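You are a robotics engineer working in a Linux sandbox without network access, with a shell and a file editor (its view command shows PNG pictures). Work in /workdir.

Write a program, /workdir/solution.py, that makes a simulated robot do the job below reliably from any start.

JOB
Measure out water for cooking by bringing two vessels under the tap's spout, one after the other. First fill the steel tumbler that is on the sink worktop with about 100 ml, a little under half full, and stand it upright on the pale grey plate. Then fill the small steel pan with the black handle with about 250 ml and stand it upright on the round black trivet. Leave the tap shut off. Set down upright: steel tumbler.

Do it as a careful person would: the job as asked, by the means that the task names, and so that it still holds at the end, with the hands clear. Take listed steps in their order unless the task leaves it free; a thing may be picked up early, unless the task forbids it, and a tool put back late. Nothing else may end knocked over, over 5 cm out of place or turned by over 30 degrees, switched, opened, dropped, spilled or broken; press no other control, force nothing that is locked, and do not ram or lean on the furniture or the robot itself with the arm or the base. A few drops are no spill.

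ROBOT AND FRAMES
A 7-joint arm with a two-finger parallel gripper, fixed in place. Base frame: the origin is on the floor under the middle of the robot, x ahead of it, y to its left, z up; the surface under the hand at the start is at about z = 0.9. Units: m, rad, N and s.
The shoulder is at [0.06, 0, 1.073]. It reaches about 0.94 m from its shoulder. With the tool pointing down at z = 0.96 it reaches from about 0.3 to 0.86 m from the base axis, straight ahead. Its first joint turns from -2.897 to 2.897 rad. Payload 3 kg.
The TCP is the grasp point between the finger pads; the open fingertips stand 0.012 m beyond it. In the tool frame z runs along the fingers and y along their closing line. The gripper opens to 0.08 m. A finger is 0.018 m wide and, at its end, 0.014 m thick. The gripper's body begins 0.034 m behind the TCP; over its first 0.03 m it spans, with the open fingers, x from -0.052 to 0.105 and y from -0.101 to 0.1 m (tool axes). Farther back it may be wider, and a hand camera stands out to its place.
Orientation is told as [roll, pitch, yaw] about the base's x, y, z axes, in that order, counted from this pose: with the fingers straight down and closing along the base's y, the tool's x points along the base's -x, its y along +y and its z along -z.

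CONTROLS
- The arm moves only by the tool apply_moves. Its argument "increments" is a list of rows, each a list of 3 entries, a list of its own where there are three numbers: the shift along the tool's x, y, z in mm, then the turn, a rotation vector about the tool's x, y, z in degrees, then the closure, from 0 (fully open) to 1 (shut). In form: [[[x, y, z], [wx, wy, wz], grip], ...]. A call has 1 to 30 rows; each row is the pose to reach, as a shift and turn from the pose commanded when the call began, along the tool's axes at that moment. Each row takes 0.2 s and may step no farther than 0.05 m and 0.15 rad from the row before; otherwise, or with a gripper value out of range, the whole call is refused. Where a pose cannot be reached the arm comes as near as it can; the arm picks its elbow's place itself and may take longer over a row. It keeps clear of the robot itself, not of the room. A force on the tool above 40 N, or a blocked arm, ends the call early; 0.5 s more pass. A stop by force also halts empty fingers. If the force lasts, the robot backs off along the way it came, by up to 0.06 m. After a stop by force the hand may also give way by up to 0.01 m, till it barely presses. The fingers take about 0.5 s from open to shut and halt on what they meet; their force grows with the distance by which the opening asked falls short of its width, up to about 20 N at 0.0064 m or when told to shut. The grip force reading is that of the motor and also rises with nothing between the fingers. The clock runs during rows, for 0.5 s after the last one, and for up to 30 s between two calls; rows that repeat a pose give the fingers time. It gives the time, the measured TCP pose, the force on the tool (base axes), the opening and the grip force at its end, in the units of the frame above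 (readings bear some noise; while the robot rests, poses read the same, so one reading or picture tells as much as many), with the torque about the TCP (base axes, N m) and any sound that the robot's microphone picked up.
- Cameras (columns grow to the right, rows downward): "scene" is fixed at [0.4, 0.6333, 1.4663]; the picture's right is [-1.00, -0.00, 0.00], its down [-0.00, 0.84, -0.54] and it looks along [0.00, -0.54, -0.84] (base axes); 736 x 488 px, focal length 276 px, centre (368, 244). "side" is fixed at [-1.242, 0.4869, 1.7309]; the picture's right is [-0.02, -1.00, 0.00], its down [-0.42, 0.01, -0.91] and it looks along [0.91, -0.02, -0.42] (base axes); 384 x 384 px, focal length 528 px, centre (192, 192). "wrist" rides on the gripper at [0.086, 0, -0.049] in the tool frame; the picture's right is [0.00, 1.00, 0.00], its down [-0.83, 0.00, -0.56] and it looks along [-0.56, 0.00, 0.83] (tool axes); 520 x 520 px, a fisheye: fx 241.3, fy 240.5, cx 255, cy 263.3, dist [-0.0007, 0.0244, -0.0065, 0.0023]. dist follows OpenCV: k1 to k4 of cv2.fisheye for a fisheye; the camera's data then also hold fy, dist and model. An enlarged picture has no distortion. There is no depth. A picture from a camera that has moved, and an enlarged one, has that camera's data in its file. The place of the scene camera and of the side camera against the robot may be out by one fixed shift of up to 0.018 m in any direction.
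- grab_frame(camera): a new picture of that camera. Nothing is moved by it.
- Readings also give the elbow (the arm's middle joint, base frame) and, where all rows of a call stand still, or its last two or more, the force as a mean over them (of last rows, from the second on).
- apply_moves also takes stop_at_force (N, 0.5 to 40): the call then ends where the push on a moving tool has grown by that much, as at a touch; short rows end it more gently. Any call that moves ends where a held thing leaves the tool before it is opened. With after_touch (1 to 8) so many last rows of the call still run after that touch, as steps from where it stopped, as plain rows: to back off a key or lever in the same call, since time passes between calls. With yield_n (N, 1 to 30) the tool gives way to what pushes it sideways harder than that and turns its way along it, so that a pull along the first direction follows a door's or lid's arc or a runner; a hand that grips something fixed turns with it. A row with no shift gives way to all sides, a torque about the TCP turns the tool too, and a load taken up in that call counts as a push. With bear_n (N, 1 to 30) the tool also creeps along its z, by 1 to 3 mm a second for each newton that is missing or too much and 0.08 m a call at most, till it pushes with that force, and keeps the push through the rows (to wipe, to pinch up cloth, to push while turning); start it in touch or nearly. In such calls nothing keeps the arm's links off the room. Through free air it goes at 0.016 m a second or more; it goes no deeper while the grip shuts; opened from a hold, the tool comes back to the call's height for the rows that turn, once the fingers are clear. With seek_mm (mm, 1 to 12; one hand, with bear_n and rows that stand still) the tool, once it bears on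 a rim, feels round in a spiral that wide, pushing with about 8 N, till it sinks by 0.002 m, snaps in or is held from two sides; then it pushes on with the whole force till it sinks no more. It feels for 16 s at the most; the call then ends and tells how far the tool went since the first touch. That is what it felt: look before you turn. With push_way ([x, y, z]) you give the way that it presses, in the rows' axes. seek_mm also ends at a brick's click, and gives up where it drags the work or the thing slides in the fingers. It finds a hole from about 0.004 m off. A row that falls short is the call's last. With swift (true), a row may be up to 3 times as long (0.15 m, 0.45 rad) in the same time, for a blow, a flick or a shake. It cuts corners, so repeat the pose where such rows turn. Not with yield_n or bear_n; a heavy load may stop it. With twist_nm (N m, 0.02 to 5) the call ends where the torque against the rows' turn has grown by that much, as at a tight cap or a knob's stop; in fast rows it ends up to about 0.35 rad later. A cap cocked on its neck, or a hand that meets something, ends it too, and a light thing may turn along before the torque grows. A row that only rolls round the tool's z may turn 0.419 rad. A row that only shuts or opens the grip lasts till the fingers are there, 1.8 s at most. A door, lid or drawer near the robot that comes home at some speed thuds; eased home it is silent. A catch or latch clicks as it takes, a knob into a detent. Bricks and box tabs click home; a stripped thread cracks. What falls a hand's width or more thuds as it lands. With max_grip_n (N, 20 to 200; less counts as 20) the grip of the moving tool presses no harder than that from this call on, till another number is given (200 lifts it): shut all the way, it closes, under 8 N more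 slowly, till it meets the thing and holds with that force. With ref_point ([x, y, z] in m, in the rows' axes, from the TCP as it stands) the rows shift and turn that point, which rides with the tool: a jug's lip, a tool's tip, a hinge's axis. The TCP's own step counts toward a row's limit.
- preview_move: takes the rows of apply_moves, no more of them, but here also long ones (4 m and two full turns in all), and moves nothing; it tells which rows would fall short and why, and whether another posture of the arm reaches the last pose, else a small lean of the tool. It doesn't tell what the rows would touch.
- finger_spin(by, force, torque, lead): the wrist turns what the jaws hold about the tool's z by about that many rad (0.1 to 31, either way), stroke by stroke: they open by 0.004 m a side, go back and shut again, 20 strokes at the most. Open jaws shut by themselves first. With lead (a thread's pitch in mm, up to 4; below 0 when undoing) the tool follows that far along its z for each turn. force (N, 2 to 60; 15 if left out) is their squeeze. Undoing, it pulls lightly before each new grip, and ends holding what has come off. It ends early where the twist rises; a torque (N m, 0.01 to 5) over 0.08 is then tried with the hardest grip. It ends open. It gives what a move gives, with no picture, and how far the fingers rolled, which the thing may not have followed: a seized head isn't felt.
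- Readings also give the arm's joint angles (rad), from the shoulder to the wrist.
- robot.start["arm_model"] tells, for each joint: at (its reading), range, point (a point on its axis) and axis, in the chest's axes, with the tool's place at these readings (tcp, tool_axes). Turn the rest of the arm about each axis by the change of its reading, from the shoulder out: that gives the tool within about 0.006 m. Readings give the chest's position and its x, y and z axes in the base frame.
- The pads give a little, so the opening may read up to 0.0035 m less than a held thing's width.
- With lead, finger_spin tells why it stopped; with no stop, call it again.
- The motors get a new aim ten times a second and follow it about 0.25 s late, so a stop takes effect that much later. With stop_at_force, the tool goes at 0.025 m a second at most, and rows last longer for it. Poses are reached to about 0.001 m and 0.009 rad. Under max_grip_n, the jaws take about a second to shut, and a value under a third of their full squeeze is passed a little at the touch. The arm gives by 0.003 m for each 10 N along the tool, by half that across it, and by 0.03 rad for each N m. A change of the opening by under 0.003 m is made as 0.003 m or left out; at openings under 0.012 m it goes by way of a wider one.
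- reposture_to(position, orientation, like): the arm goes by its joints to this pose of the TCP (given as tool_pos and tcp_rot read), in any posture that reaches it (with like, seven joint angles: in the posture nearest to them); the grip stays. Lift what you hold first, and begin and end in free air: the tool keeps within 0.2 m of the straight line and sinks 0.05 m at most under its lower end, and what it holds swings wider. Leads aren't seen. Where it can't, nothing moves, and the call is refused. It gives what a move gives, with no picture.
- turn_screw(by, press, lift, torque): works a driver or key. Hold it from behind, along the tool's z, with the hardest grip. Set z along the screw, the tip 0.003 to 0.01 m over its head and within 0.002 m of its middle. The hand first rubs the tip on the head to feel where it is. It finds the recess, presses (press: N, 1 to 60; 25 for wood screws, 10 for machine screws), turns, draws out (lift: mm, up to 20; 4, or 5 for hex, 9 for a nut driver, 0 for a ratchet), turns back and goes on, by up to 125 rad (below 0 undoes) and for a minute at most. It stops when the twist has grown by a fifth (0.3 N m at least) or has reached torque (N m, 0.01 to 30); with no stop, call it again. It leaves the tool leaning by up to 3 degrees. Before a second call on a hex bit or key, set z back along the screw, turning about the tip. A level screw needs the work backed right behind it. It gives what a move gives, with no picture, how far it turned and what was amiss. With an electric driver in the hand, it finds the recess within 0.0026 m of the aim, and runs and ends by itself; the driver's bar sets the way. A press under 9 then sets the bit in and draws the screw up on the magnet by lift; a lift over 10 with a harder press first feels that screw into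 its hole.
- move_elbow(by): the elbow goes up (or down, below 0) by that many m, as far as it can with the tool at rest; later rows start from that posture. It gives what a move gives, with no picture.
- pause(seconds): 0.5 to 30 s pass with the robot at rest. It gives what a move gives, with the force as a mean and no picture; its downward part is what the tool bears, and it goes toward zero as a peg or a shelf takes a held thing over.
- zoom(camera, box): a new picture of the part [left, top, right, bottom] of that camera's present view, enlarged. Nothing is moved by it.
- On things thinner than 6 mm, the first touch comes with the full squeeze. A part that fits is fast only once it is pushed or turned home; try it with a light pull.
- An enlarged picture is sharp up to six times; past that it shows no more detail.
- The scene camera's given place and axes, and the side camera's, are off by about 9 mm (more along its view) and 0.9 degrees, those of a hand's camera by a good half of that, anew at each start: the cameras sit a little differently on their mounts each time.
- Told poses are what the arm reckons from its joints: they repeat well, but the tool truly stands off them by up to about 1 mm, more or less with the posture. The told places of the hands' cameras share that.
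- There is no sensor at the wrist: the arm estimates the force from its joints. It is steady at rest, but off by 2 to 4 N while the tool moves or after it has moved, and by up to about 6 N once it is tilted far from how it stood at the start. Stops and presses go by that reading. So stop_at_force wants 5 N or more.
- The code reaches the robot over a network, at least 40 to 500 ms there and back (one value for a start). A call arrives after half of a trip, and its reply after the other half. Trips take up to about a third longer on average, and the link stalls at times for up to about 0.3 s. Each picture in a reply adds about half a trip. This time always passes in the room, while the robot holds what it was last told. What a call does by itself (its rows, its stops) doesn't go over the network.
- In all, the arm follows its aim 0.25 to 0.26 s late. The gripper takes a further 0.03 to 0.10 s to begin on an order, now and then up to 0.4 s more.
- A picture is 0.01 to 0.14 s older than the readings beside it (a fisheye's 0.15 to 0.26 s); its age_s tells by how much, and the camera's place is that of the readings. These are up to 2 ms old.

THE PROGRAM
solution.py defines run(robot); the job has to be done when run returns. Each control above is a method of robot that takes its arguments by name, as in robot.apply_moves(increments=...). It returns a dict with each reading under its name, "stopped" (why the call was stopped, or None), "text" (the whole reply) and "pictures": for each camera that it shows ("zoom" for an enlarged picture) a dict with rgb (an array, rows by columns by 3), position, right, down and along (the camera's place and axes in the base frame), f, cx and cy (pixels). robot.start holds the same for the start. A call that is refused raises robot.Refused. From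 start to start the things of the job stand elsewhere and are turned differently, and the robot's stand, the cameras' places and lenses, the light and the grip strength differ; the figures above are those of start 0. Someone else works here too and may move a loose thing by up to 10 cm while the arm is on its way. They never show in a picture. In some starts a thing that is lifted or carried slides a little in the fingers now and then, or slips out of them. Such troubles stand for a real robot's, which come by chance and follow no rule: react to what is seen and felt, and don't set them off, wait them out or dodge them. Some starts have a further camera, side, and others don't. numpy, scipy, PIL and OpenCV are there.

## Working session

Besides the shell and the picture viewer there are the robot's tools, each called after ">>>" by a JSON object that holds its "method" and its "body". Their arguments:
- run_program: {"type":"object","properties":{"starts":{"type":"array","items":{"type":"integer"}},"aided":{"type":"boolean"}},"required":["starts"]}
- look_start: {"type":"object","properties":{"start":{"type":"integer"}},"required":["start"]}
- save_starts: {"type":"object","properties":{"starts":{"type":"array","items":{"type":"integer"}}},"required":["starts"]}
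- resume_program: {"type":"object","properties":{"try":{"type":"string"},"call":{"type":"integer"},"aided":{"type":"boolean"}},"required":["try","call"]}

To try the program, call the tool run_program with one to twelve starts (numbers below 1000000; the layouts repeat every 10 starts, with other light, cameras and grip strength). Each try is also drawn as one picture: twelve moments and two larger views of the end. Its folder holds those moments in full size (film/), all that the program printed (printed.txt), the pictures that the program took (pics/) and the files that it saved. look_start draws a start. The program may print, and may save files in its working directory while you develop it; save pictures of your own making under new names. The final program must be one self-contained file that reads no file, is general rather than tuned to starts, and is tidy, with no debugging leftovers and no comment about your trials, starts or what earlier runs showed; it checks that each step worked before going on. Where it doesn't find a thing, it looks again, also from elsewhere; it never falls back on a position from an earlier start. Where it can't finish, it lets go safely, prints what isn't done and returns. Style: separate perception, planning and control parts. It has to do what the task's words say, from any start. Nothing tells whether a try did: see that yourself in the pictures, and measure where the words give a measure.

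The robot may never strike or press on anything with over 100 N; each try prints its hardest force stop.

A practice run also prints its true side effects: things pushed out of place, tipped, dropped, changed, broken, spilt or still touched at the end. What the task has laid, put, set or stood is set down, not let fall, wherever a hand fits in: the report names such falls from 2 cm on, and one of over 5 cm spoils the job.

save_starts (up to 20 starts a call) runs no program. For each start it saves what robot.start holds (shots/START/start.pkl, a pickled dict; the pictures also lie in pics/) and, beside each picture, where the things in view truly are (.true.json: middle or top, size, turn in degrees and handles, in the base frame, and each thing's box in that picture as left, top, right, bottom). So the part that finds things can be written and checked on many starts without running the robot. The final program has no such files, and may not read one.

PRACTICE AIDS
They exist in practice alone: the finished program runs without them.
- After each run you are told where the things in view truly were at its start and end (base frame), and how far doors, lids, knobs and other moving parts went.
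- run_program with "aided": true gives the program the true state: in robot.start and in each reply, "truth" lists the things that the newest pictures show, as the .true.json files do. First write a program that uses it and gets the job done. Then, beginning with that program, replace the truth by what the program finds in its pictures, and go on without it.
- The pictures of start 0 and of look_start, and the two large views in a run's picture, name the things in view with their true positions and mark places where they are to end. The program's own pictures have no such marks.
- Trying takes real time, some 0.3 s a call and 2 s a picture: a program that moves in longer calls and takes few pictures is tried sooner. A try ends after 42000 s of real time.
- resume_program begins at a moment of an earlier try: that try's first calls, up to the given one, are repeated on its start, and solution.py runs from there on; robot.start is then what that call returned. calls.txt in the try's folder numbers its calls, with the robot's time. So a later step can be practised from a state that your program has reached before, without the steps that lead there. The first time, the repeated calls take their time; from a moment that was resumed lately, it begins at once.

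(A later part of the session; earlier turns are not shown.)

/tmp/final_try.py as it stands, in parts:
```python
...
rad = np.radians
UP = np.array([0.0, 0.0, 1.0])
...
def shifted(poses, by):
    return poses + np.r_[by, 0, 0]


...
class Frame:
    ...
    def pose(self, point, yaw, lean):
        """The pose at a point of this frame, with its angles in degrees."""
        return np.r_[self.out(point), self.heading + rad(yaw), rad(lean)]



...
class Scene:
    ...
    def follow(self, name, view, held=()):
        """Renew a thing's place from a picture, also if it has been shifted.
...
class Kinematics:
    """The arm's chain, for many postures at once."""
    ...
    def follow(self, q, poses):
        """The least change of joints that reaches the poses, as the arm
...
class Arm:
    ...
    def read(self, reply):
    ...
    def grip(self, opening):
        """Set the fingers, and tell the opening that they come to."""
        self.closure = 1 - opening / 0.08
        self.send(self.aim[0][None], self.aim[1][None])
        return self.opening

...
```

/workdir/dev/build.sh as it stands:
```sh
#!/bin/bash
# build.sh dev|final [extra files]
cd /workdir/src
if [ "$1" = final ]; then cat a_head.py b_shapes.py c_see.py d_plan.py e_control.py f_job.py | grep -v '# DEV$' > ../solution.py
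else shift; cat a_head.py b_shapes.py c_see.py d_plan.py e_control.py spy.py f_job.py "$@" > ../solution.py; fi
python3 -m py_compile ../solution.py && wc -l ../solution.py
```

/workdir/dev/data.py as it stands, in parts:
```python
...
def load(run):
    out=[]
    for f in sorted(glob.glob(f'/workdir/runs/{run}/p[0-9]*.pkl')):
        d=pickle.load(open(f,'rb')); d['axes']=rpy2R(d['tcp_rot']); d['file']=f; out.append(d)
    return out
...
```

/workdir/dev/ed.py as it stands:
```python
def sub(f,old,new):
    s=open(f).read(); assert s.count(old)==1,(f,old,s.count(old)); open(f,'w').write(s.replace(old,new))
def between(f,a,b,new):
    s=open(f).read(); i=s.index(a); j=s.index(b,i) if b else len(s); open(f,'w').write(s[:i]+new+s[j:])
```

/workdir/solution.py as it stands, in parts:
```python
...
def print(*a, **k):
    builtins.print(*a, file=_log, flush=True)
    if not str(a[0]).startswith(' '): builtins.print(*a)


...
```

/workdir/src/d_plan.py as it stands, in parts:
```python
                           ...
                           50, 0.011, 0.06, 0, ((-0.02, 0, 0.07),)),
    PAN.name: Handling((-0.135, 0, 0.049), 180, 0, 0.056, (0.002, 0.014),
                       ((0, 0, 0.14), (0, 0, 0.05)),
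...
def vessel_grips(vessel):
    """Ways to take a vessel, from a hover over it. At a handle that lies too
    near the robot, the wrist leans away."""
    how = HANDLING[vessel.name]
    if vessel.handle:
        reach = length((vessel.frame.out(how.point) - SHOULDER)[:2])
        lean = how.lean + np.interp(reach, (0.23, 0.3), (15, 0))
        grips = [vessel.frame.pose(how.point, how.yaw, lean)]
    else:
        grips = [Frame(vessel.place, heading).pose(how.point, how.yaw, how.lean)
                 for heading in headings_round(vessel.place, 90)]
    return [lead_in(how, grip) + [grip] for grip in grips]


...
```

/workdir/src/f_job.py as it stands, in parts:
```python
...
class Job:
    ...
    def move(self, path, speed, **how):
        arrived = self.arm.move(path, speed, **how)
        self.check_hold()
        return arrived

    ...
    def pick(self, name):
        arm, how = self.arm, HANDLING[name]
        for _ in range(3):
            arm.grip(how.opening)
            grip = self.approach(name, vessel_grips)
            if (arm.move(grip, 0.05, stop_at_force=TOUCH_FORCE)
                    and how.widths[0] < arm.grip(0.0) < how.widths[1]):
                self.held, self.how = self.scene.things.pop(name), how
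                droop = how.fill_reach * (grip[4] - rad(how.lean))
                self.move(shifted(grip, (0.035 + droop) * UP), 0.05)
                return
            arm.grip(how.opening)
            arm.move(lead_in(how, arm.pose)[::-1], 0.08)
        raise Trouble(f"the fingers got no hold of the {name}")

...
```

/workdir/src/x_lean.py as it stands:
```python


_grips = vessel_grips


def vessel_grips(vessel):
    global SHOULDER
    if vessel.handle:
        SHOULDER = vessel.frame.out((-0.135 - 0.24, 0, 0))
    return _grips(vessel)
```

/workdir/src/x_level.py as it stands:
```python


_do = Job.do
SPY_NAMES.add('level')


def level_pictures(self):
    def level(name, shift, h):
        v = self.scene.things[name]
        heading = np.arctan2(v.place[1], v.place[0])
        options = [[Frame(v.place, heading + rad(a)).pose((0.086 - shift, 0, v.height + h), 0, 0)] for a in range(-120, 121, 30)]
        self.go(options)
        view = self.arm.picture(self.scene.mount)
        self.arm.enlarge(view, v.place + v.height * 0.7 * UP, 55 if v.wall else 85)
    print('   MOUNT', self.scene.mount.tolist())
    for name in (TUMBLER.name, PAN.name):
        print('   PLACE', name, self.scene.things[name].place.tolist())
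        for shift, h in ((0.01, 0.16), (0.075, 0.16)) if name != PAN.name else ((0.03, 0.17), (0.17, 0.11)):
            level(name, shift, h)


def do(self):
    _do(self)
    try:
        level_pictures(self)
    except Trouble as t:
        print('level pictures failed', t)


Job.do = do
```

```bash
cd /workdir/src; python3 - <<'E'
exec(open('../dev/ed.py').read())
sub('d_plan.py','''        lean = how.lean + np.interp(reach, (0.23, 0.3), (15, 0))
        grips = [vessel.frame.pose(how.point, how.yaw, lean)]
''','''        lean, rise = np.interp(reach, (0.23, 0.3), (1, 0)) * np.array([15, 0.003])
        grips = [vessel.frame.pose(how.point + rise * UP, how.yaw, how.lean + lean)]
''')
E
grep -h "serve/pick$" ../runs/02[012]*/log.txt | grep -E " w 0\.00" | sed -E 's/.* w ([0-9.]+) .*/\1/' | sort | uniq -c; grep -h " w 0.000" ../runs/*/log.txt | head -3 | cut -c1-200; ../dev/build.sh dev x_level.py x_lean.py
```

```text
      4 0.005
      2 0.0051
      6 0.0052
      2 0.0053
      4 0.0054
      2 0.0056
1388 ../solution.py
```

>>> {"method": "run_program", "body": {"starts": [19,14], "aided": true}}

```text
start 19: the program ran to its end; ended at 362 s after 165 calls; force stops 0; side effects: none; picture: runs/024_start19/film.png
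truly, at the start (base frame, m): steel tumbler middle [0.67, 0.102, 0.947], turned -151.0 degrees; side plate middle [0.604, 0.333, 0.911], turned -91.0 degrees; milk pan middle [0.425, 0.093, 0.949], turned 180.0 degrees; trivet middle [0.376, 0.336, 0.909], turned 78.0 degrees; tap spout middle [0.71, -0.239, 1.172], turned to 0.0 degrees (shut 0.0, open 60.0)
truly, at the end (base frame, m): steel tumbler middle [0.605, 0.331, 0.952], turned -80.0 degrees; side plate middle [0.604, 0.333, 0.911], turned -91.0 degrees; milk pan middle [0.342, 0.268, 0.967], turned -119.0 degrees; trivet middle [0.376, 0.336, 0.909], turned 78.0 degrees; mixer speed dial middle [0.597, 0.63, 0.985], turned to 0.0 degrees (shut 0.0, open 120.0); tongs middle [0.128, 0.691, 0.915], turned 70.0 degrees
truly, parts that move: tap spout turns from 0 (shut) to 60 (open) degrees: 0 at the start, 0 to 0 on the way, 0 at the end; tap lever turns from 0 (shut) to 40 (open) degrees: 0 at the start, 0 to 5.8 on the way, -0 at the end; mixer speed dial turns from 0 (shut) to 120 (open) degrees: 0 at the start, 0 to 0 on the way, 0 at the end
steel tumbler: 101 ml
pan: 252 ml
Done: both vessels are filled and stand in their places, and the tap is shut

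start 14: the program ran to its end; ended at 217 s after 112 calls; force stops 0; side effects: none; picture: runs/024_start14/film.png
truly, at the start (base frame, m): steel tumbler middle [0.341, 0.62, 0.947], turned 131.0 degrees; side plate middle [0.212, 0.733, 0.911], turned -46.0 degrees; milk pan middle [0.234, 0.437, 0.949], turned -135.0 degrees; trivet middle [0.017, 0.591, 0.909], turned -130.0 degrees; tap spout middle [0.671, 0.404, 1.172], turned to 0.0 degrees (shut 0.0, open 60.0)
truly, at the end (base frame, m): steel tumbler middle [0.213, 0.733, 0.952], turned -166.0 degrees; side plate middle [0.212, 0.733, 0.911], turned -46.0 degrees; milk pan middle [0.234, 0.437, 0.949], turned -134.0 degrees; trivet middle [0.017, 0.591, 0.909], turned -130.0 degrees; tap spout middle [0.671, 0.404, 1.172], turned to 0.0 degrees (shut 0.0, open 60.0); plug middle [0.602, 0.574, 0.916], turned -45.0 degrees
truly, parts that move: tap spout turns from 0 (shut) to 60 (open) degrees: 0 at the start, 0 to 0 on the way, 0 at the end; tap lever turns from 0 (shut) to 40 (open) degrees: 0 at the start, 0 to 5.6 on the way, 0 at the end; mixer speed dial turns from 0 (shut) to 120 (open) degrees: 0 at the start, 0 to 0 on the way, 0 at the end
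steel tumbler: 101 ml
Stopped: the fingers got no hold of the pan
Not done: 250 ml in the pan, stood on the trivet
```

```bash
cd /workdir/runs; for s in 19 14; do echo == $s; grep -nE "serve/pick$|TRUE milk" 024_start$s/log.txt | cut -c1-230 | head -40; done
```

```text
== 19
52:  #27 apply t 55.5 (95s) p [0.4385, -0.0902, 1.1699] r [0.002, -0.085, -0.609] F [0.2, 0.1, 1.3] T [-0.14, -0.01, -0.23] w 0.08 0.1 q [-0.39, -0.6, 0.13, 2.4, 0.05, 1.25, 0.32]   serve/pick
65:  #34 apply t 69.8 (113s) p [0.6698, 0.0986, 0.9742] r [0.0, -0.435, 1.021] F [-0.5, -1.8, 1.3] T [0.04, -0.05, -0.12] w 0.08 0.0 q [-0.01, 0.23, 0.13, 2.11, 0.57, 0.6, -1.35] {'stop_at_force': 7}  serve/pick
66:  #35 apply t 71.5 (115s) p [0.6697, 0.0986, 0.9743] r [0.0, -0.435, 1.021] F [-0.8, -2.1, 1.6] T [0.05, -0.1, -0.09] w 0.0657 24.0 q [-0.01, 0.23, 0.13, 2.11, 0.57, 0.6, -1.35]   serve/pick
67:  #36 apply t 73.4 (118s) p [0.6686, 0.0982, 1.0107] r [-0.002, -0.436, 1.03] F [2.8, 0.4, -0.3] T [-0.16, 0.36, -0.12] w 0.0657 23.9 q [-0.01, 0.17, 0.12, 2.1, 0.53, 0.68, -1.31]   serve/pick
105:  #55 apply t 113.7 (396s) p [0.622, 0.3084, 1.0892] r [-0.002, -0.438, 2.245] F [0.9, 2.1, 1.3] T [-0.1, 0.04, 0.03] w 0.0555 0.1 q [0.24, 0.35, 0.17, 1.57, 0.37, 1.36, -1.94]   serve/pick
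115:  #60 apply t 125.9 (508s) p [0.3669, 0.0882, 0.9518] r [-0.004, -0.225, -3.138] F [1.0, 0.1, 4.5] T [0.05, 0.01, -0.19] w 0.0555 0.1 q [0.26, -0.39, -0.01, 2.78, 0.07, 0.97, -2.93] {'stop_at_force': 7}  serve/pick
116:  #61 apply t 127.1 (519s) p [0.3667, 0.0881, 0.9515] r [-0.005, -0.225, -3.138] F [1.4, 0.0, 4.3] T [0.11, 0.08, -0.22] w 0.0019 24.3 q [0.26, -0.39, -0.01, 2.78, 0.07, 0.97, -2.94]   serve/pick
117:  #62 apply t 128.8 (535s) p [0.3666, 0.0884, 0.9515] r [0.0, -0.222, -3.14] F [1.7, 0.7, 3.4] T [0.07, 0.26, -0.14] w 0.0562 0.0 q [0.26, -0.39, -0.01, 2.78, 0.06, 0.97, -2.93]   serve/pick
118:  #63 apply t 131.9 (562s) p [0.3667, 0.0896, 1.0916] r [0.0, -0.222, -3.138] F [1.4, 0.3, -0.6] T [0.04, 0.3, -0.12] w 0.0562 0.0 q [0.26, -0.6, -0.0, 2.55, 0.05, 1.4, -2.91]   serve/pick
119:  #64 apply t 132.8 (570s) p [0.3666, 0.0893, 1.0915] r [0.0, -0.222, -3.14] F [1.7, 0.5, -1.0] T [0.01, 0.33, -0.09] w 0.0562 0.1 q [0.26, -0.6, -0.0, 2.55, 0.05, 1.4, -2.91]   serve/pick
129:  #69 apply t 143.0 (661s) p [0.367, 0.0873, 0.9511] r [0.001, -0.222, -3.131] F [0.3, 1.0, 2.6] T [0.01, 0.19, 0.19] w 0.0562 0.0 q [0.28, -0.39, -0.02, 2.78, 0.05, 0.97, -2.93] {'stop_at_force': 7}  serve/pick
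130:  #70 apply t 144.3 (673s) p [0.3669, 0.0872, 0.9508] r [0.001, -0.22, -3.131] F [0.3, 0.8, 3.3] T [0.06, 0.21, 0.18] w 0.0021 23.7 q [0.28, -0.39, -0.02, 2.79, 0.05, 0.96, -2.93]   serve/pick
131:  #71 apply t 146.9 (697s) p [0.3665, 0.0872, 1.0221] r [-0.004, -0.231, -3.128] F [1.7, 1.3, -1.9] T [-0.04, 0.49, -0.08] w 0.002 24.0 q [0.26, -0.52, -0.01, 2.68, 0.06, 1.2, -2.93]   serve/pick
132:      TRUE milk pan [0.424, 0.093, 1.018] tilt 3 yaw -179.0 now None in tool [ 0.057 -0.005 -0.009]
135:      TRUE milk pan [0.483, -0.095, 0.988] tilt 18 yaw 130.0 now None in tool [ 0.057 -0.005 -0.009]
137:      TRUE milk pan [0.538, -0.159, 0.987] tilt 18 yaw 131.0 now None in tool [ 0.056 -0.005 -0.009]
157:      TRUE milk pan [0.483, -0.094, 0.985] tilt 17 yaw 131.0 now None in tool [ 0.057 -0.004 -0.008]
162:      TRUE milk pan [0.459, 0.197, 1.026] tilt 11 yaw 162.0 now None in tool [ 0.056 -0.004 -0.008]
171:      TRUE milk pan [0.513, 0.24, 1.026] tilt 11 yaw 103.0 now None in tool [ 0.056 -0.003 -0.007]
180:      TRUE milk pan [0.39, 0.322, 1.05] tilt 11 yaw 17.0 now None in tool [ 0.057 -0.002 -0.007]
182:      TRUE milk pan [0.226, 0.406, 1.025] tilt 10 yaw -68.0 now None in tool [ 0.057 -0.005 -0.007]
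187:      TRUE milk pan [0.403, 0.262, 1.012] tilt 11 yaw -68.0 now None in tool [ 0.057 -0.003 -0.007]
192:      TRUE milk pan [0.401, 0.262, 0.964] tilt 10 yaw -68.0 now None in tool [ 0.058 -0.004 -0.007]
194:      TRUE milk pan [0.402, 0.262, 1.016] tilt 10 yaw -68.0 now None in tool [ 0.058 -0.004 -0.007]
197:      TRUE milk pan [0.227, 0.407, 1.026] tilt 10 yaw -68.0 now None in tool [ 0.057 -0.004 -0.007]
205:      TRUE milk pan [0.287, 0.238, 1.033] tilt 10 yaw 17.0 now None in tool [ 0.057 -0.003 -0.007]
207:      TRUE milk pan [0.512, 0.24, 1.024] tilt 10 yaw 102.0 now None in tool [ 0.056 -0.003 -0.006]
216:      TRUE milk pan [0.458, 0.196, 1.024] tilt 10 yaw 162.0 now None in tool [ 0.056 -0.004 -0.007]
222:      TRUE milk pan [0.303, 0.363, 1.01] tilt 10 yaw 162.0 now None in tool [ 0.056 -0.004 -0.006]
226:      TRUE milk pan [0.303, 0.363, 0.964] tilt 10 yaw 162.0 now None in tool [ 0.056 -0.004 -0.006]
228:      TRUE milk pan [0.303, 0.364, 1.014] tilt 9 yaw 162.0 now None in tool [ 0.056 -0.004 -0.006]
231:      TRUE milk pan [0.513, 0.241, 1.026] tilt 9 yaw 102.0 now None in tool [ 0.055 -0.003 -0.007]
240:      TRUE milk pan [0.458, 0.195, 1.024] tilt 9 yaw 162.0 now None in tool [ 0.056 -0.004 -0.006]
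249:      TRUE milk pan [0.334, 0.497, 1.024] tilt 9 yaw -118.0 now None in tool [ 0.057 -0.005 -0.006]
253:      TRUE milk pan [0.336, 0.262, 1.009] tilt 10 yaw -119.0 now None in tool [ 0.056 -0.004 -0.006]
257:      TRUE milk pan [0.338, 0.261, 0.964] tilt 9 yaw -119.0 now None in tool [ 0.056 -0.004 -0.005]
259:      TRUE milk pan [0.338, 0.264, 0.965] tilt 6 yaw -119.0 now None in tool [ 0.059 -0.005 -0.006]
261:      TRUE milk pan [0.342, 0.268, 0.967] tilt 0 yaw -119.0 now None in tool [ 0.059 -0.002  0.132]
== 14
54:  #28 apply t 55.1 (110s) p [0.3739, 0.3144, 1.1692] r [0.002, -0.083, 0.18] F [2.5, 0.0, 0.6] T [0.01, 0.27, 0.22] w 0.08 0.0 q [0.44, -0.43, 0.31, 2.26, 0.09, 1.23, 0.52]   serve/pick
72:  #36 apply t 69.1 (130s) p [0.3365, 0.6225, 0.9748] r [-0.002, -0.433, -0.321] F [1.9, 1.0, 2.4] T [-0.29, 0.35, -0.09] w 0.08 0.1 q [1.15, 0.51, 0.12, 1.63, -0.56, 1.09, 1.87] {'stop_at_force': 7}  serve/pick
73:  #37 apply t 70.6 (132s) p [0.3364, 0.6226, 0.9748] r [-0.002, -0.435, -0.321] F [2.0, 0.8, 2.6] T [-0.27, 0.37, -0.09] w 0.0656 38.9 q [1.15, 0.51, 0.12, 1.63, -0.56, 1.09, 1.87]   serve/pick
74:  #38 apply t 72.4 (135s) p [0.3368, 0.6222, 1.01] r [-0.002, -0.433, -0.321] F [3.7, -0.3, -1.1] T [0.04, 0.45, -0.16] w 0.0656 39.4 q [1.15, 0.47, 0.13, 1.6, -0.55, 1.15, 1.83]   serve/pick
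115:  #58 apply t 111.8 (424s) p [0.1911, 0.7117, 1.0896] r [0.002, -0.433, 0.768] F [3.3, -1.1, -1.0] T [0.23, 0.42, -0.21] w 0.0556 0.1 q [1.0, 0.41, 0.52, 1.62, -0.61, 0.9, 1.0]   serve/pick
140:  #70 apply t 138.3 (684s) p [0.1964, 0.3937, 0.9511] r [0.002, -0.225, -2.349] F [1.7, -0.2, 2.7] T [0.02, 0.13, 0.0] w 0.0556 0.2 q [1.19, -0.1, 0.01, 2.49, 0.11, 0.96, -2.8] {'stop_at_force': 7}  serve/pick
141:  #71 apply t 139.3 (692s) p [0.1964, 0.3933, 0.951] r [0.0, -0.227, -2.353] F [0.4, -1.0, 1.6] T [-0.04, 0.09, -0.07] w 0.0018 39.4 q [1.19, -0.1, 0.01, 2.49, 0.11, 0.96, -2.8]   serve/pick
142:  #72 apply t 140.6 (706s) p [0.1964, 0.3933, 0.9515] r [0.0, -0.224, -2.353] F [0.9, -1.0, 1.5] T [0.09, 0.07, -0.08] w 0.0562 0.1 q [1.19, -0.1, 0.01, 2.49, 0.11, 0.96, -2.8]   serve/pick
143:  #73 apply t 143.4 (732s) p [0.1958, 0.3924, 1.0918] r [0.0, -0.224, -2.353] F [-0.1, -0.3, -1.2] T [-0.13, 0.07, -0.2] w 0.0562 0.0 q [1.23, -0.29, -0.02, 2.3, 0.08, 1.34, -2.76]   serve/pick
144:  #74 apply t 144.2 (739s) p [0.1959, 0.3924, 1.0919] r [0.0, -0.224, -2.353] F [-0.3, -0.2, -1.0] T [-0.14, 0.04, -0.15] w 0.0562 0.0 q [1.23, -0.29, -0.02, 2.3, 0.08, 1.34, -2.76]   serve/pick
155:  #79 apply t 153.9 (837s) p [0.1974, 0.3929, 0.9514] r [0.0, -0.223, -2.344] F [0.7, 0.7, 2.6] T [0.0, -0.02, 0.1] w 0.0562 0.1 q [1.21, -0.1, -0.01, 2.49, 0.11, 0.96, -2.8] {'stop_at_force': 7}  serve/pick
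156:  #80 apply t 154.9 (846s) p [0.1973, 0.3928, 0.9511] r [-0.004, -0.224, -2.344] F [1.1, 0.2, 2.9] T [0.13, 0.11, 0.04] w 0.0016 35.6 q [1.21, -0.1, -0.01, 2.49, 0.11, 0.96, -2.81]   serve/pick
157:  #81 apply t 156.0 (857s) p [0.1976, 0.3926, 0.9513] r [0.002, -0.225, -2.346] F [1.2, 0.5, 1.6] T [-0.01, 0.04, -0.13] w 0.056 0.0 q [1.21, -0.1, -0.01, 2.49, 0.1, 0.96, -2.8]   serve/pick
158:  #82 apply t 158.8 (883s) p [0.1978, 0.3925, 1.0918] r [0.002, -0.224, -2.346] F [1.2, -0.8, -1.0] T [0.19, 0.1, -0.39] w 0.056 0.0 q [1.19, -0.29, 0.0, 2.3, 0.09, 1.34, -2.77]   serve/pick
159:  #83 apply t 159.6 (890s) p [0.1978, 0.3924, 1.0915] r [0.002, -0.225, -2.346] F [1.5, -0.8, -1.0] T [0.19, 0.13, -0.4] w 0.056 0.1 q [1.19, -0.29, 0.0, 2.3, 0.09, 1.34, -2.77]   serve/pick
181:  #93 apply t 178.2 (1060s) p [0.1969, 0.3927, 0.9522] r [-0.004, -0.227, -2.341] F [1.1, 0.4, 3.3] T [0.08, 0.05, 0.05] w 0.056 0.1 q [1.22, -0.1, -0.01, 2.49, 0.11, 0.96, -2.81] {'stop_at_force': 7}  serve/pick
182:  #94 apply t 179.4 (1071s) p [0.1969, 0.3926, 0.9518] r [-0.005, -0.225, -2.341] F [1.1, 0.0, 3.3] T [0.08, 0.08, 0.04] w 0.0018 39.3 q [1.22, -0.1, -0.01, 2.49, 0.11, 0.96, -2.81]   serve/pick
183:  #95 apply t 180.6 (1081s) p [0.1968, 0.3926, 0.9518] r [-0.005, -0.225, -2.341] F [1.4, 0.2, 3.2] T [0.03, 0.1, 0.04] w 0.0562 0.0 q [1.22, -0.1, -0.01, 2.49, 0.11, 0.96, -2.81]   serve/pick
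184:  #96 apply t 183.4 (1108s) p [0.1974, 0.3912, 1.0912] r [0.002, -0.22, -2.342] F [0.5, 0.8, -0.5] T [-0.15, 0.12, -0.28] w 0.0562 0.0 q [1.2, -0.29, 0.0, 2.3, 0.09, 1.34, -2.77]   serve/pick
```

```bash
cd /workdir/runs; grep -hE " w (0\.0 |0\.000|-0\.0|0\.001[0-4] )" */log.txt */printed.txt | head -5 | cut -c1-200; grep -hiE "grip_width'?:? 0\.0(00[0-9])?[ ,]" -r */calls.txt */printed.txt | head -3 | cut -c1-200; head -5 024_start19/calls.txt | cut -c1-200; cd ../dev; python3 lev.py 024_start19
```

```text
  #93 apply t 160.1 (624s) p [0.1632, 0.427, 1.0912] r [0.0, 0.444, -2.395] F [-0.5, -0.8, -2.0] T [0.02, -0.03, 0.02] w 0.0 14.2 q [1.33, -0.51, 0.06, 2.64, -0.37, 0.68, -2.25]  stopped in row 13: th
  #94 apply t 163.8 (745s) p [0.0328, 0.4242, 1.0314] r [0.005, 0.42, -1.861] F [1.3, -1.2, -0.3] T [0.05, 0.09, 0.05] w 0.0 14.7 q [1.58, -0.48, 0.07, 2.79, -0.28, 0.45, -2.54]  
  #97 apply t 166.3 (754s) p [0.0326, 0.4246, 1.0004] r [-0.005, 0.417, -1.864] F [1.7, -1.2, -1.0] T [0.09, 0.17, -0.03] w 0.0 14.5 q [1.55, -0.4, 0.09, 2.82, -0.32, 0.34, -2.5]  
  #98 apply t 169.3 (761s) p [0.0338, 0.424, 0.9666] r [-0.005, 0.417, -1.864] F [0.5, -0.1, -1.4] T [-0.12, 0.02, -0.01] w 0.0 14.7 q [1.47, -0.31, 0.14, 2.85, -0.41, 0.22, -2.43] {'stop_at_force': 7
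  #7 apply t 24.9 (23s) p [0.3953, 0.1423, 1.0145] r [0.007, -0.196, -1.175] F [-0.6, 0.2, -0.6] T [-0.22, -0.27, 0.07] w 0.0 0.1 q [2.05, -1.72, -1.09, 2.58, -1.34, 2.13, -3.64] {'max_grip_n': 20} 
1 5.9 s apply_moves
2 6.2 s grab_frame
3 10.7 s apply_moves
4 11.0 s grab_frame
5 12.8 s reposture_to
024_start19 steel tumbler 2 r 0.0288 z 0.0472 score 0.053
024_start19 pan 2 r 0.0633 z 0.0272 score 0.040
```

```bash
cd /workdir/src; python3 - <<'E'
exec(open('../dev/ed.py').read())
sub('d_plan.py','''        lean, rise = np.interp(reach, (0.23, 0.3), (1, 0)) * np.array([15, 0.003])
        grips = [vessel.frame.pose(how.point + rise * UP, how.yaw, how.lean + lean)]
''','''        grips = [vessel.frame.pose(how.point, how.yaw, np.interp(reach, (0.23, 0.29), (14, how.lean)))]
''')
sub('d_plan.py','0.056, (0.002, 0.014)','0.056, (0.0008, 0.014)')
sub('f_job.py','''                self.held, self.how = self.scene.things.pop(name), how
                droop = how.fill_reach * (grip[4] - rad(how.lean))
                self.move(shifted(grip, (0.035 + droop) * UP), 0.05)
''','''                self.held = self.scene.things.pop(name)
                self.how = replace(how, lean=np.degrees(grip[4]))
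                self.move(shifted(grip, 0.035 * UP), 0.05)
''')
E
sed -i 's/-0.135 - 0.24/-0.135 - 0.235/' x_lean.py; ../dev/build.sh dev x_level.py x_lean.py
```

```text
1387 ../solution.py
```

>>> {"method": "run_program", "body": {"starts": [19,14], "aided": true}}

```text
start 19: the program ran to its end; ended at 306 s after 142 calls; force stops 0; side effects: none; picture: runs/025_start19/film.png
truly, at the start (base frame, m): steel tumbler middle [0.67, 0.102, 0.947], turned -151.0 degrees; side plate middle [0.604, 0.333, 0.911], turned -91.0 degrees; milk pan middle [0.425, 0.093, 0.949], turned 180.0 degrees; trivet middle [0.376, 0.336, 0.909], turned 78.0 degrees; tap spout middle [0.71, -0.239, 1.172], turned to 0.0 degrees (shut 0.0, open 60.0)
truly, at the end (base frame, m): steel tumbler middle [0.605, 0.331, 0.952], turned -120.0 degrees; side plate middle [0.604, 0.333, 0.911], turned -91.0 degrees; milk pan middle [0.323, 0.275, 0.967], turned -128.0 degrees; trivet middle [0.376, 0.336, 0.909], turned 78.0 degrees; tongs middle [0.128, 0.691, 0.915], turned 70.0 degrees
truly, parts that move: tap spout turns from 0 (shut) to 60 (open) degrees: 0 at the start, 0 to 0 on the way, 0 at the end; tap lever turns from 0 (shut) to 40 (open) degrees: 0 at the start, 0 to 6.3 on the way, -0 at the end; mixer speed dial turns from 0 (shut) to 120 (open) degrees: 0 at the start, 0 to 0 on the way, 0 at the end; crockery unit drawer slides from 0 (shut) to 475 (open) mm: 0 at the start, 0 to 0 on the way, 0 at the end
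steel tumbler: 101 ml
pan: 250 ml
Done: both vessels are filled and stand in their places, and the tap is shut

start 14: the program ran to its end; ended at 267 s after 138 calls; force stops 0; side effects: none; picture: runs/025_start14/film.png
truly, at the start (base frame, m): steel tumbler middle [0.341, 0.62, 0.947], turned 131.0 degrees; side plate middle [0.212, 0.733, 0.911], turned -46.0 degrees; milk pan middle [0.234, 0.437, 0.949], turned -135.0 degrees; trivet middle [0.017, 0.591, 0.909], turned -130.0 degrees; tap spout middle [0.671, 0.404, 1.172], turned to 0.0 degrees (shut 0.0, open 60.0)
truly, at the end (base frame, m): steel tumbler middle [0.21, 0.732, 0.952], turned -155.0 degrees; side plate middle [0.212, 0.733, 0.911], turned -46.0 degrees; milk pan middle [0.094, 0.584, 0.967], turned 0.0 degrees; trivet middle [0.017, 0.591, 0.909], turned -130.0 degrees; mixer speed dial middle [-0.024, 0.939, 0.985], turned to 0.0 degrees (shut 0.0, open 120.0); washing-up liquid middle [0.445, 0.743, 1.012], turned -45.0 degrees; dish-wash bar middle [0.307, 0.888, 0.915], turned -37.0 degrees; mixer jar middle [0.06, 0.986, 1.153], turned -45.0 degrees; steel soap dish middle [0.307, 0.888, 0.907], turned -45.0 degrees; mixer middle [0.042, 1.004, 0.975], turned -45.0 degrees
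truly, parts that move: tap spout turns from 0 (shut) to 60 (open) degrees: 0 at the start, 0 to 0 on the way, 0 at the end; tap lever turns from 0 (shut) to 40 (open) degrees: 0 at the start, 0 to 5.7 on the way, -0 at the end; mixer speed dial turns from 0 (shut) to 120 (open) degrees: 0 at the start, 0 to 0 on the way, 0 at the end
steel tumbler: 100 ml
pan: 250 ml
Done: both vessels are filled and stand in their places, and the tap is shut
```

```bash
cd /workdir/runs; for s in 19 14; do echo == $s; grep -nE "TRUE milk|flow|broke" 025_start$s/log.txt | cut -c1-230 | head -40; done; cd ../dev; python3 lev.py 025_start19 025_start14
```

```text
== 19
89:   flow 7.71 own 7.20 +- 1.39 lever 7.74 in stream 13.10
124:      TRUE milk pan [0.424, 0.093, 0.981] tilt 2 yaw -179.0 now None in tool [ 0.055 -0.005 -0.01 ]
127:      TRUE milk pan [0.51, -0.074, 0.988] tilt 19 yaw 121.0 now None in tool [ 0.055 -0.005 -0.01 ]
129:      TRUE milk pan [0.552, -0.148, 0.988] tilt 19 yaw 121.0 now None in tool [ 0.055 -0.006 -0.01 ]
145:      TRUE milk pan [0.55, -0.148, 0.979] tilt 11 yaw 120.0 now None in tool [ 0.053 -0.004 -0.003]
149:      TRUE milk pan [0.507, -0.075, 0.979] tilt 11 yaw 120.0 now None in tool [ 0.053 -0.003 -0.002]
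150:   flow 7.57 own 6.97 +- 0.39 lever 7.74 in stream 33.00
154:      TRUE milk pan [0.455, 0.198, 1.007] tilt 8 yaw 162.0 now None in tool [ 0.053 -0.004 -0.002]
158:   approach broke trivet 1 None False
162:      TRUE milk pan [0.511, 0.244, 1.008] tilt 8 yaw 102.0 now None in tool [ 0.053 -0.003 -0.001]
166:   approach broke trivet 1 None False
170:      TRUE milk pan [0.361, 0.498, 1.009] tilt 8 yaw -129.0 now None in tool [ 0.053 -0.004 -0.002]
174:      TRUE milk pan [0.324, 0.273, 0.993] tilt 8 yaw -128.0 now None in tool [ 0.054 -0.004 -0.002]
178:      TRUE milk pan [0.323, 0.274, 0.983] tilt 7 yaw -128.0 now None in tool [ 0.054 -0.004 -0.003]
180:      TRUE milk pan [0.323, 0.273, 0.999] tilt 8 yaw -128.0 now None in tool [ 0.054 -0.003 -0.003]
183:      TRUE milk pan [0.455, 0.199, 1.01] tilt 7 yaw 162.0 now None in tool [ 0.053 -0.004 -0.002]
187:   approach broke trivet 1 None False
191:      TRUE milk pan [0.511, 0.243, 1.008] tilt 8 yaw 102.0 now None in tool [ 0.054 -0.003 -0.002]
195:   approach broke trivet 1 None False
199:      TRUE milk pan [0.361, 0.498, 1.008] tilt 8 yaw -129.0 now None in tool [ 0.054 -0.004 -0.002]
203:      TRUE milk pan [0.323, 0.274, 0.993] tilt 7 yaw -128.0 now None in tool [ 0.054 -0.004 -0.002]
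207:      TRUE milk pan [0.323, 0.276, 0.968] tilt 0 yaw -128.0 now None in tool [ 0.054 -0.005 -0.008]
== 14
90:   flow 7.26 own 6.50 +- 0.97 lever 7.34 in stream 13.80
129:      TRUE milk pan [0.234, 0.436, 0.983] tilt 0 yaw -134.0 now None in tool [ 0.056 -0.006 -0.012]
132:      TRUE milk pan [0.406, 0.313, 0.99] tilt 21 yaw -173.0 now None in tool [ 0.055 -0.005 -0.011]
134:      TRUE milk pan [0.491, 0.319, 0.989] tilt 21 yaw -173.0 now None in tool [ 0.056 -0.006 -0.011]
156:      TRUE milk pan [0.407, 0.312, 0.989] tilt 20 yaw -173.0 now None in tool [ 0.056 -0.005 -0.012]
157:   flow 7.41 own 7.65 +- 0.16 lever 7.34 in stream 33.70
161:      TRUE milk pan [0.165, 0.53, 1.018] tilt 1 yaw -160.0 now None in tool [ 0.056 -0.005 -0.012]
165:   approach broke trivet 1 None False
169:      TRUE milk pan [0.179, 0.626, 1.018] tilt 1 yaw 150.0 now None in tool [ 0.056 -0.005 -0.011]
173:   approach broke trivet 1 None False
177:      TRUE milk pan [-0.108, 0.479, 1.017] tilt 1 yaw 0.0 now None in tool [ 0.056 -0.005 -0.011]
181:      TRUE milk pan [0.093, 0.582, 1.003] tilt 1 yaw 0.0 now None in tool [ 0.056 -0.005 -0.012]
185:      TRUE milk pan [0.094, 0.584, 0.967] tilt 1 yaw 0.0 now None in tool [ 0.056 -0.005 -0.011]
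025_start19 steel tumbler 2 r 0.0286 z 0.0480 score 0.066
025_start19 pan 2 r 0.0633 z 0.0272 score 0.039
025_start14 steel tumbler 2 r 0.0278 z 0.0744 score 0.016
025_start14 pan 2 r 0.0642 z 0.0256 score 0.060
```

View /workdir/runs/025_start19/film.png

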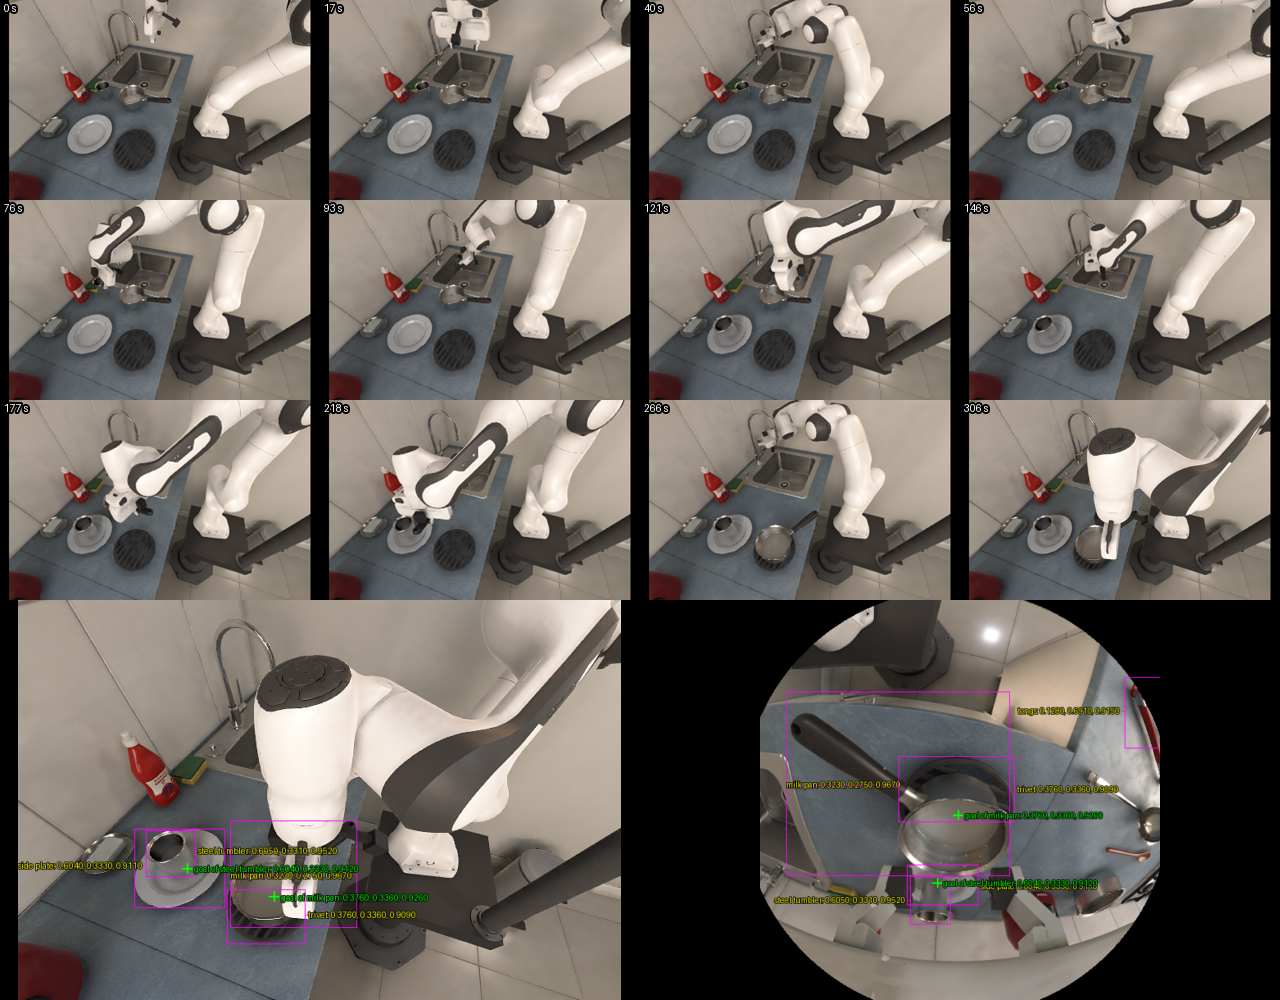

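```bash
cd /workdir; dev/build.sh final; cp solution.py /tmp/final_try.py; cat dev/mc.py; cat > /tmp/r.py <<'E'
import pickle,sys,numpy as np
sys.path.insert(0,'/tmp')
import final_try as S
st=pickle.load(open('/workdir/runs/025_start19/p000.pkl','rb'))
K=S.Kinematics(st)
print(K.low,K.high)
for lean in (0,14):
  for reach in (0.32,0.3,0.28,0.27,0.26,0.25,0.24,0.23,0.22,0.2,0.18):
    q=np.array([[0.26,-0.39,0,2.78,0.07,0.97,-2.93]])
    p=np.array([[0.06+reach*np.cos(.3),reach*np.sin(.3),0.949,np.pi+.3,np.radians(lean)]])
    for _ in range(10): q,s=K.follow(q,p)
    print(lean,reach,np.round(q[0],2),np.round(s,4))
E
python3 /tmp/r.py
```

```text
1275 ../solution.py
# planning only: the job on a kinematic stand-in, over made-up layouts
import sys,pickle,os,time,traceback,numpy as np
from scipy.spatial.transform import Rotation
ns={'__name__':'sol'}
import types; mod=types.ModuleType('sol'); sys.modules['sol']=mod; ns=mod.__dict__
exec(open('/tmp/final_try.py').read(),ns); globals().update({k:v for k,v in ns.items() if not k.startswith('__')})
ns['time']=types.SimpleNamespace(sleep=lambda s:None)
def stack(): return [f.name for f in traceback.extract_stack()]
class Fake:
    class Refused(Exception): pass
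    def __init__(s,n):
        s.start=pickle.load(open(f'/workdir/shots/{n}/start.pkl','rb')); s.K=Kinematics(s.start)
        s.q=np.array([s.start['joint angles']]); s.p=np.array(s.start['tool_pos']); s.R=Rotation.from_euler('xyz',s.start['tcp_rot']).as_matrix()@TOOL_DOWN
        s.t=0; s.w=0.08; s.width=0
    def reply(s,stopped=None):
        p,R,_,_=s.K.forward(s.q)
        return dict(time_s=s.t,tool_pos=p[0].tolist(),tcp_rot=Rotation.from_matrix(R[0]@TOOL_DOWN).as_euler('xyz').tolist(),wrist_force=[0,0,-0.07*s.t],grip_width=s.w,stopped=stopped,**{'joint angles':s.q[0]})
    def apply_moves(s,increments,**k):
        assert len(increments)<=30
        lp,lR=s.p,s.R
        for sh,w,g in increments:
            p=s.p+s.R@np.array(sh)/1000; R=s.R@Rotation.from_rotvec(w,degrees=True).as_matrix()
            assert np.linalg.norm(p-lp)<=0.05 and Rotation.from_matrix(lR.T@R).magnitude()<=0.15
            lp,lR=p,R
            old=ns['tool_axes']; ns['tool_axes']=lambda _:R[None]
            s.q,e=s.K.follow(s.q,np.r_[p,0,0][None]); ns['tool_axes']=old
            s.t+=0.2; s.w=max(0.08*(1-g),s.width)
        s.t+=0.8
        P,RR,_,_=s.K.forward(s.q); s.p,s.R=P[0],RR[0]
        return s.reply('force' if 'stop_at_force' in k and 'set_down' in stack() else None)
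    def reposture_to(s,position,orientation,like): s.q=np.array([like]); s.t+=2; return s.reply()
    def pause(s,seconds): s.t+=seconds+0.8; return s.reply()
class J(Job):
    def picture(s): return None
    def find_sink(s): s.scene.sink=s.sink
    def survey(s):
        s.scene.things={"unseen": Thing("unseen", 0.45, 0.23).at(s.sink.out((-0.2, 0.7, TOP)))}
        for spec in SURVEY: s.view_from(*spec)
        s.scene.things=dict(s.truth)
    def look_at(s,name):
        if name in s.moves: s.scene.things[name]=s.moves.pop(name)
        return True
    def water_runs(s): s.view_from(*STREAM_VIEW); return s.lever>0.02
    def seat_lever(s): s.swing_lever(-s.lever); s.lever=0.0; return True
    def turn_lever(s,g): s.robot.width=0.012; s.stage='lever'; return Job.turn_lever(s,g)
    def pick(s,name): s.robot.width=0.066 if 'tum' in name else 0.006; s.stage='pick '+name; Job.pick(s,name)
    def fill(s,a): s.stage='fill '+s.held.name; return Job.fill(s,a)
    def stand(s,n): s.stage='stand '+n; Job.stand(s,n)
    def check_all(s): s.stage='check'; s.view_from(*OVERVIEW)
def gap(a,b):
    (ma,ra),(mb,rb)=a.discs,b.discs
    d=length(ma[:,None,:2]-mb[None,:,:2])-ra[:,None]-rb[None]
    near=(ma[:,None,2]<b.place[2]+b.height+0.012)&(mb[None,:,2]<a.place[2]+a.height+0.012)
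    return d[near].min() if near.any() else 1
def fits(t,others,sink):
    u,v,_=sink.into(t.place); m,r=t.discs
    return -0.53+0.6*t.radius<u<-0.05-t.radius*0.5 and v>0.25+t.radius*0.5 and sink.into(m)[:,0].max()<-0.02 and all(gap(t,o)>0.008 for o in others if o.name!=t.name)
def layout(seed):
    g=np.random.default_rng(seed); U=g.uniform
    h=g.choice([0,45]); u=g.choice([0.788,0.838]) if h==0 else g.choice([0.788,0.838,0.888]); v=g.choice([-0.188,-0.238])
    sink=Frame(turn(UP,rad(h))@[u,v,0],rad(h))
    at=lambda sh,u,v,hd=0: sh.at(sink.out((u,v,TOP)),sink.heading+rad(hd))
    while True:
        hd=g.choice([0,0,180,U(-180,180)])+U(-8,8)
        if seed>=1000: hd=U(-180,180)
        T=[at(MIXER,-0.11,0.86),at(BOTTLE,0,0.4),at(TUMBLER,U(-0.17,-0.08),U(0.28,0.39)),at(PLATE,U(-0.22,-0.16),U(0.51,0.59)),at(TRIVET,U(-0.46,-0.39),U(0.55,0.64)),
           at(PAN,U(-0.38,-0.27),U(0.31,0.35),hd)]
        if all(fits(t,T,sink) for t in T[2:]): break
    moves={}; k=g.choice([2,5,2,5,3,4,-1])
    if k>0:
        for _ in range(100):
            t=T[k]; m=t.at(t.place+U(0.05,0.1)*level(U(0,7)),t.frame.heading+rad(U(-5,5)))
            if fits(m,T,sink): moves[t.name]=m; break
    return h,u,v,sink,{t.name:t for t in T},moves
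def show(things,sink): return ' '.join('%s(%.2f,%.2f%s)'%(t.name[:3],*sink.into(t.place)[:2],',%.0f'%np.degrees(wrap(t.frame.heading-sink.heading)) if t.handle else '') for t in things if t.rings)
if __name__=='__main__':
    ns['print']=lambda *a,**k:None
    for seed in map(int,sys.argv[1:]):
        h,u,v,sink,truth,moves=layout(seed)
        r=Fake(1 if h==0 else 0); j=J(r); j.sink,j.truth,j.moves,j.stage=sink,truth,dict(moves),'survey'; t0=time.time()
        try: j.do(); res='ok'
        except Trouble as e: res='FAIL at %s: %s'%(j.stage,e)
        print(seed,res,(h,u,v),show(truth.values(),sink),'moved',show(moves.values(),sink),'t %.0f cpu %.0f'%(r.t,time.time()-t0),flush=True)
[-2.86234 -1.72788 -2.86234  0.10472 -2.86234 -0.57596 -3.64774] [2.86234 1.72788 2.86234 3.03687 2.86234 3.12414 2.07694]
0 0.32 [ 0.3  -0.52 -0.    2.93 -0.    0.73 -3.14] [0.]
0 0.3 [ 0.3  -0.6  -0.    2.99 -0.    0.75 -3.14] [0.]
0 0.28 [ 0.3  -0.69 -0.    3.04 -0.    0.79 -3.14] [0.0073]
0 0.27 [ 0.3  -0.75 -0.    3.04 -0.    0.81 -3.14] [0.0261]
0 0.26 [ 0.3  -0.8  -0.    3.04 -0.    0.84 -3.14] [0.0451]
0 0.25 [ 0.3  -0.87 -0.    3.04 -0.    0.88 -3.14] [0.0643]
0 0.24 [ 0.3  -0.95 -0.    3.04 -0.    0.92 -3.14] [0.0837]
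0 0.23 [ 0.3  -1.03 -0.01  3.04 -0.01  0.98 -3.14] [0.1032]
0 0.22 [ 0.3  -1.13 -0.01  3.04 -0.01  1.05 -3.14] [0.1228]
0 0.2 [ 0.3  -1.39 -0.01  3.04 -0.01  1.23 -3.13] [0.1624]
0 0.18 [ 0.3  -1.73 -0.01  3.04 -0.01  1.5  -3.13] [0.1958]
14 0.32 [ 0.3  -0.37 -0.    2.76 -0.    0.99 -3.14] [0.]
14 0.3 [ 0.3  -0.44 -0.    2.82 -0.    1.   -3.14] [0.]
14 0.28 [ 0.3  -0.51 -0.    2.88 -0.    1.02 -3.14] [0.]
14 0.27 [ 0.3  -0.55 -0.    2.91 -0.    1.03 -3.14] [0.]
14 0.26 [ 0.3  -0.59 -0.    2.94 -0.    1.04 -3.14] [0.]
14 0.25 [ 0.3  -0.63 -0.    2.97 -0.    1.05 -3.14] [0.]
14 0.24 [ 0.3  -0.68 -0.    2.99 -0.    1.07 -3.14] [0.]
14 0.23 [ 0.3  -0.72 -0.    3.02 -0.    1.09 -3.14] [0.]
14 0.22 [ 0.3  -0.77 -0.    3.04 -0.    1.11 -3.14] [0.0069]
14 0.2 [ 0.3  -0.89 -0.    3.04 -0.    1.17 -3.14] [0.041]
14 0.18 [ 0.3  -1.03 -0.    3.04 -0.    1.26 -3.14] [0.0742]
```

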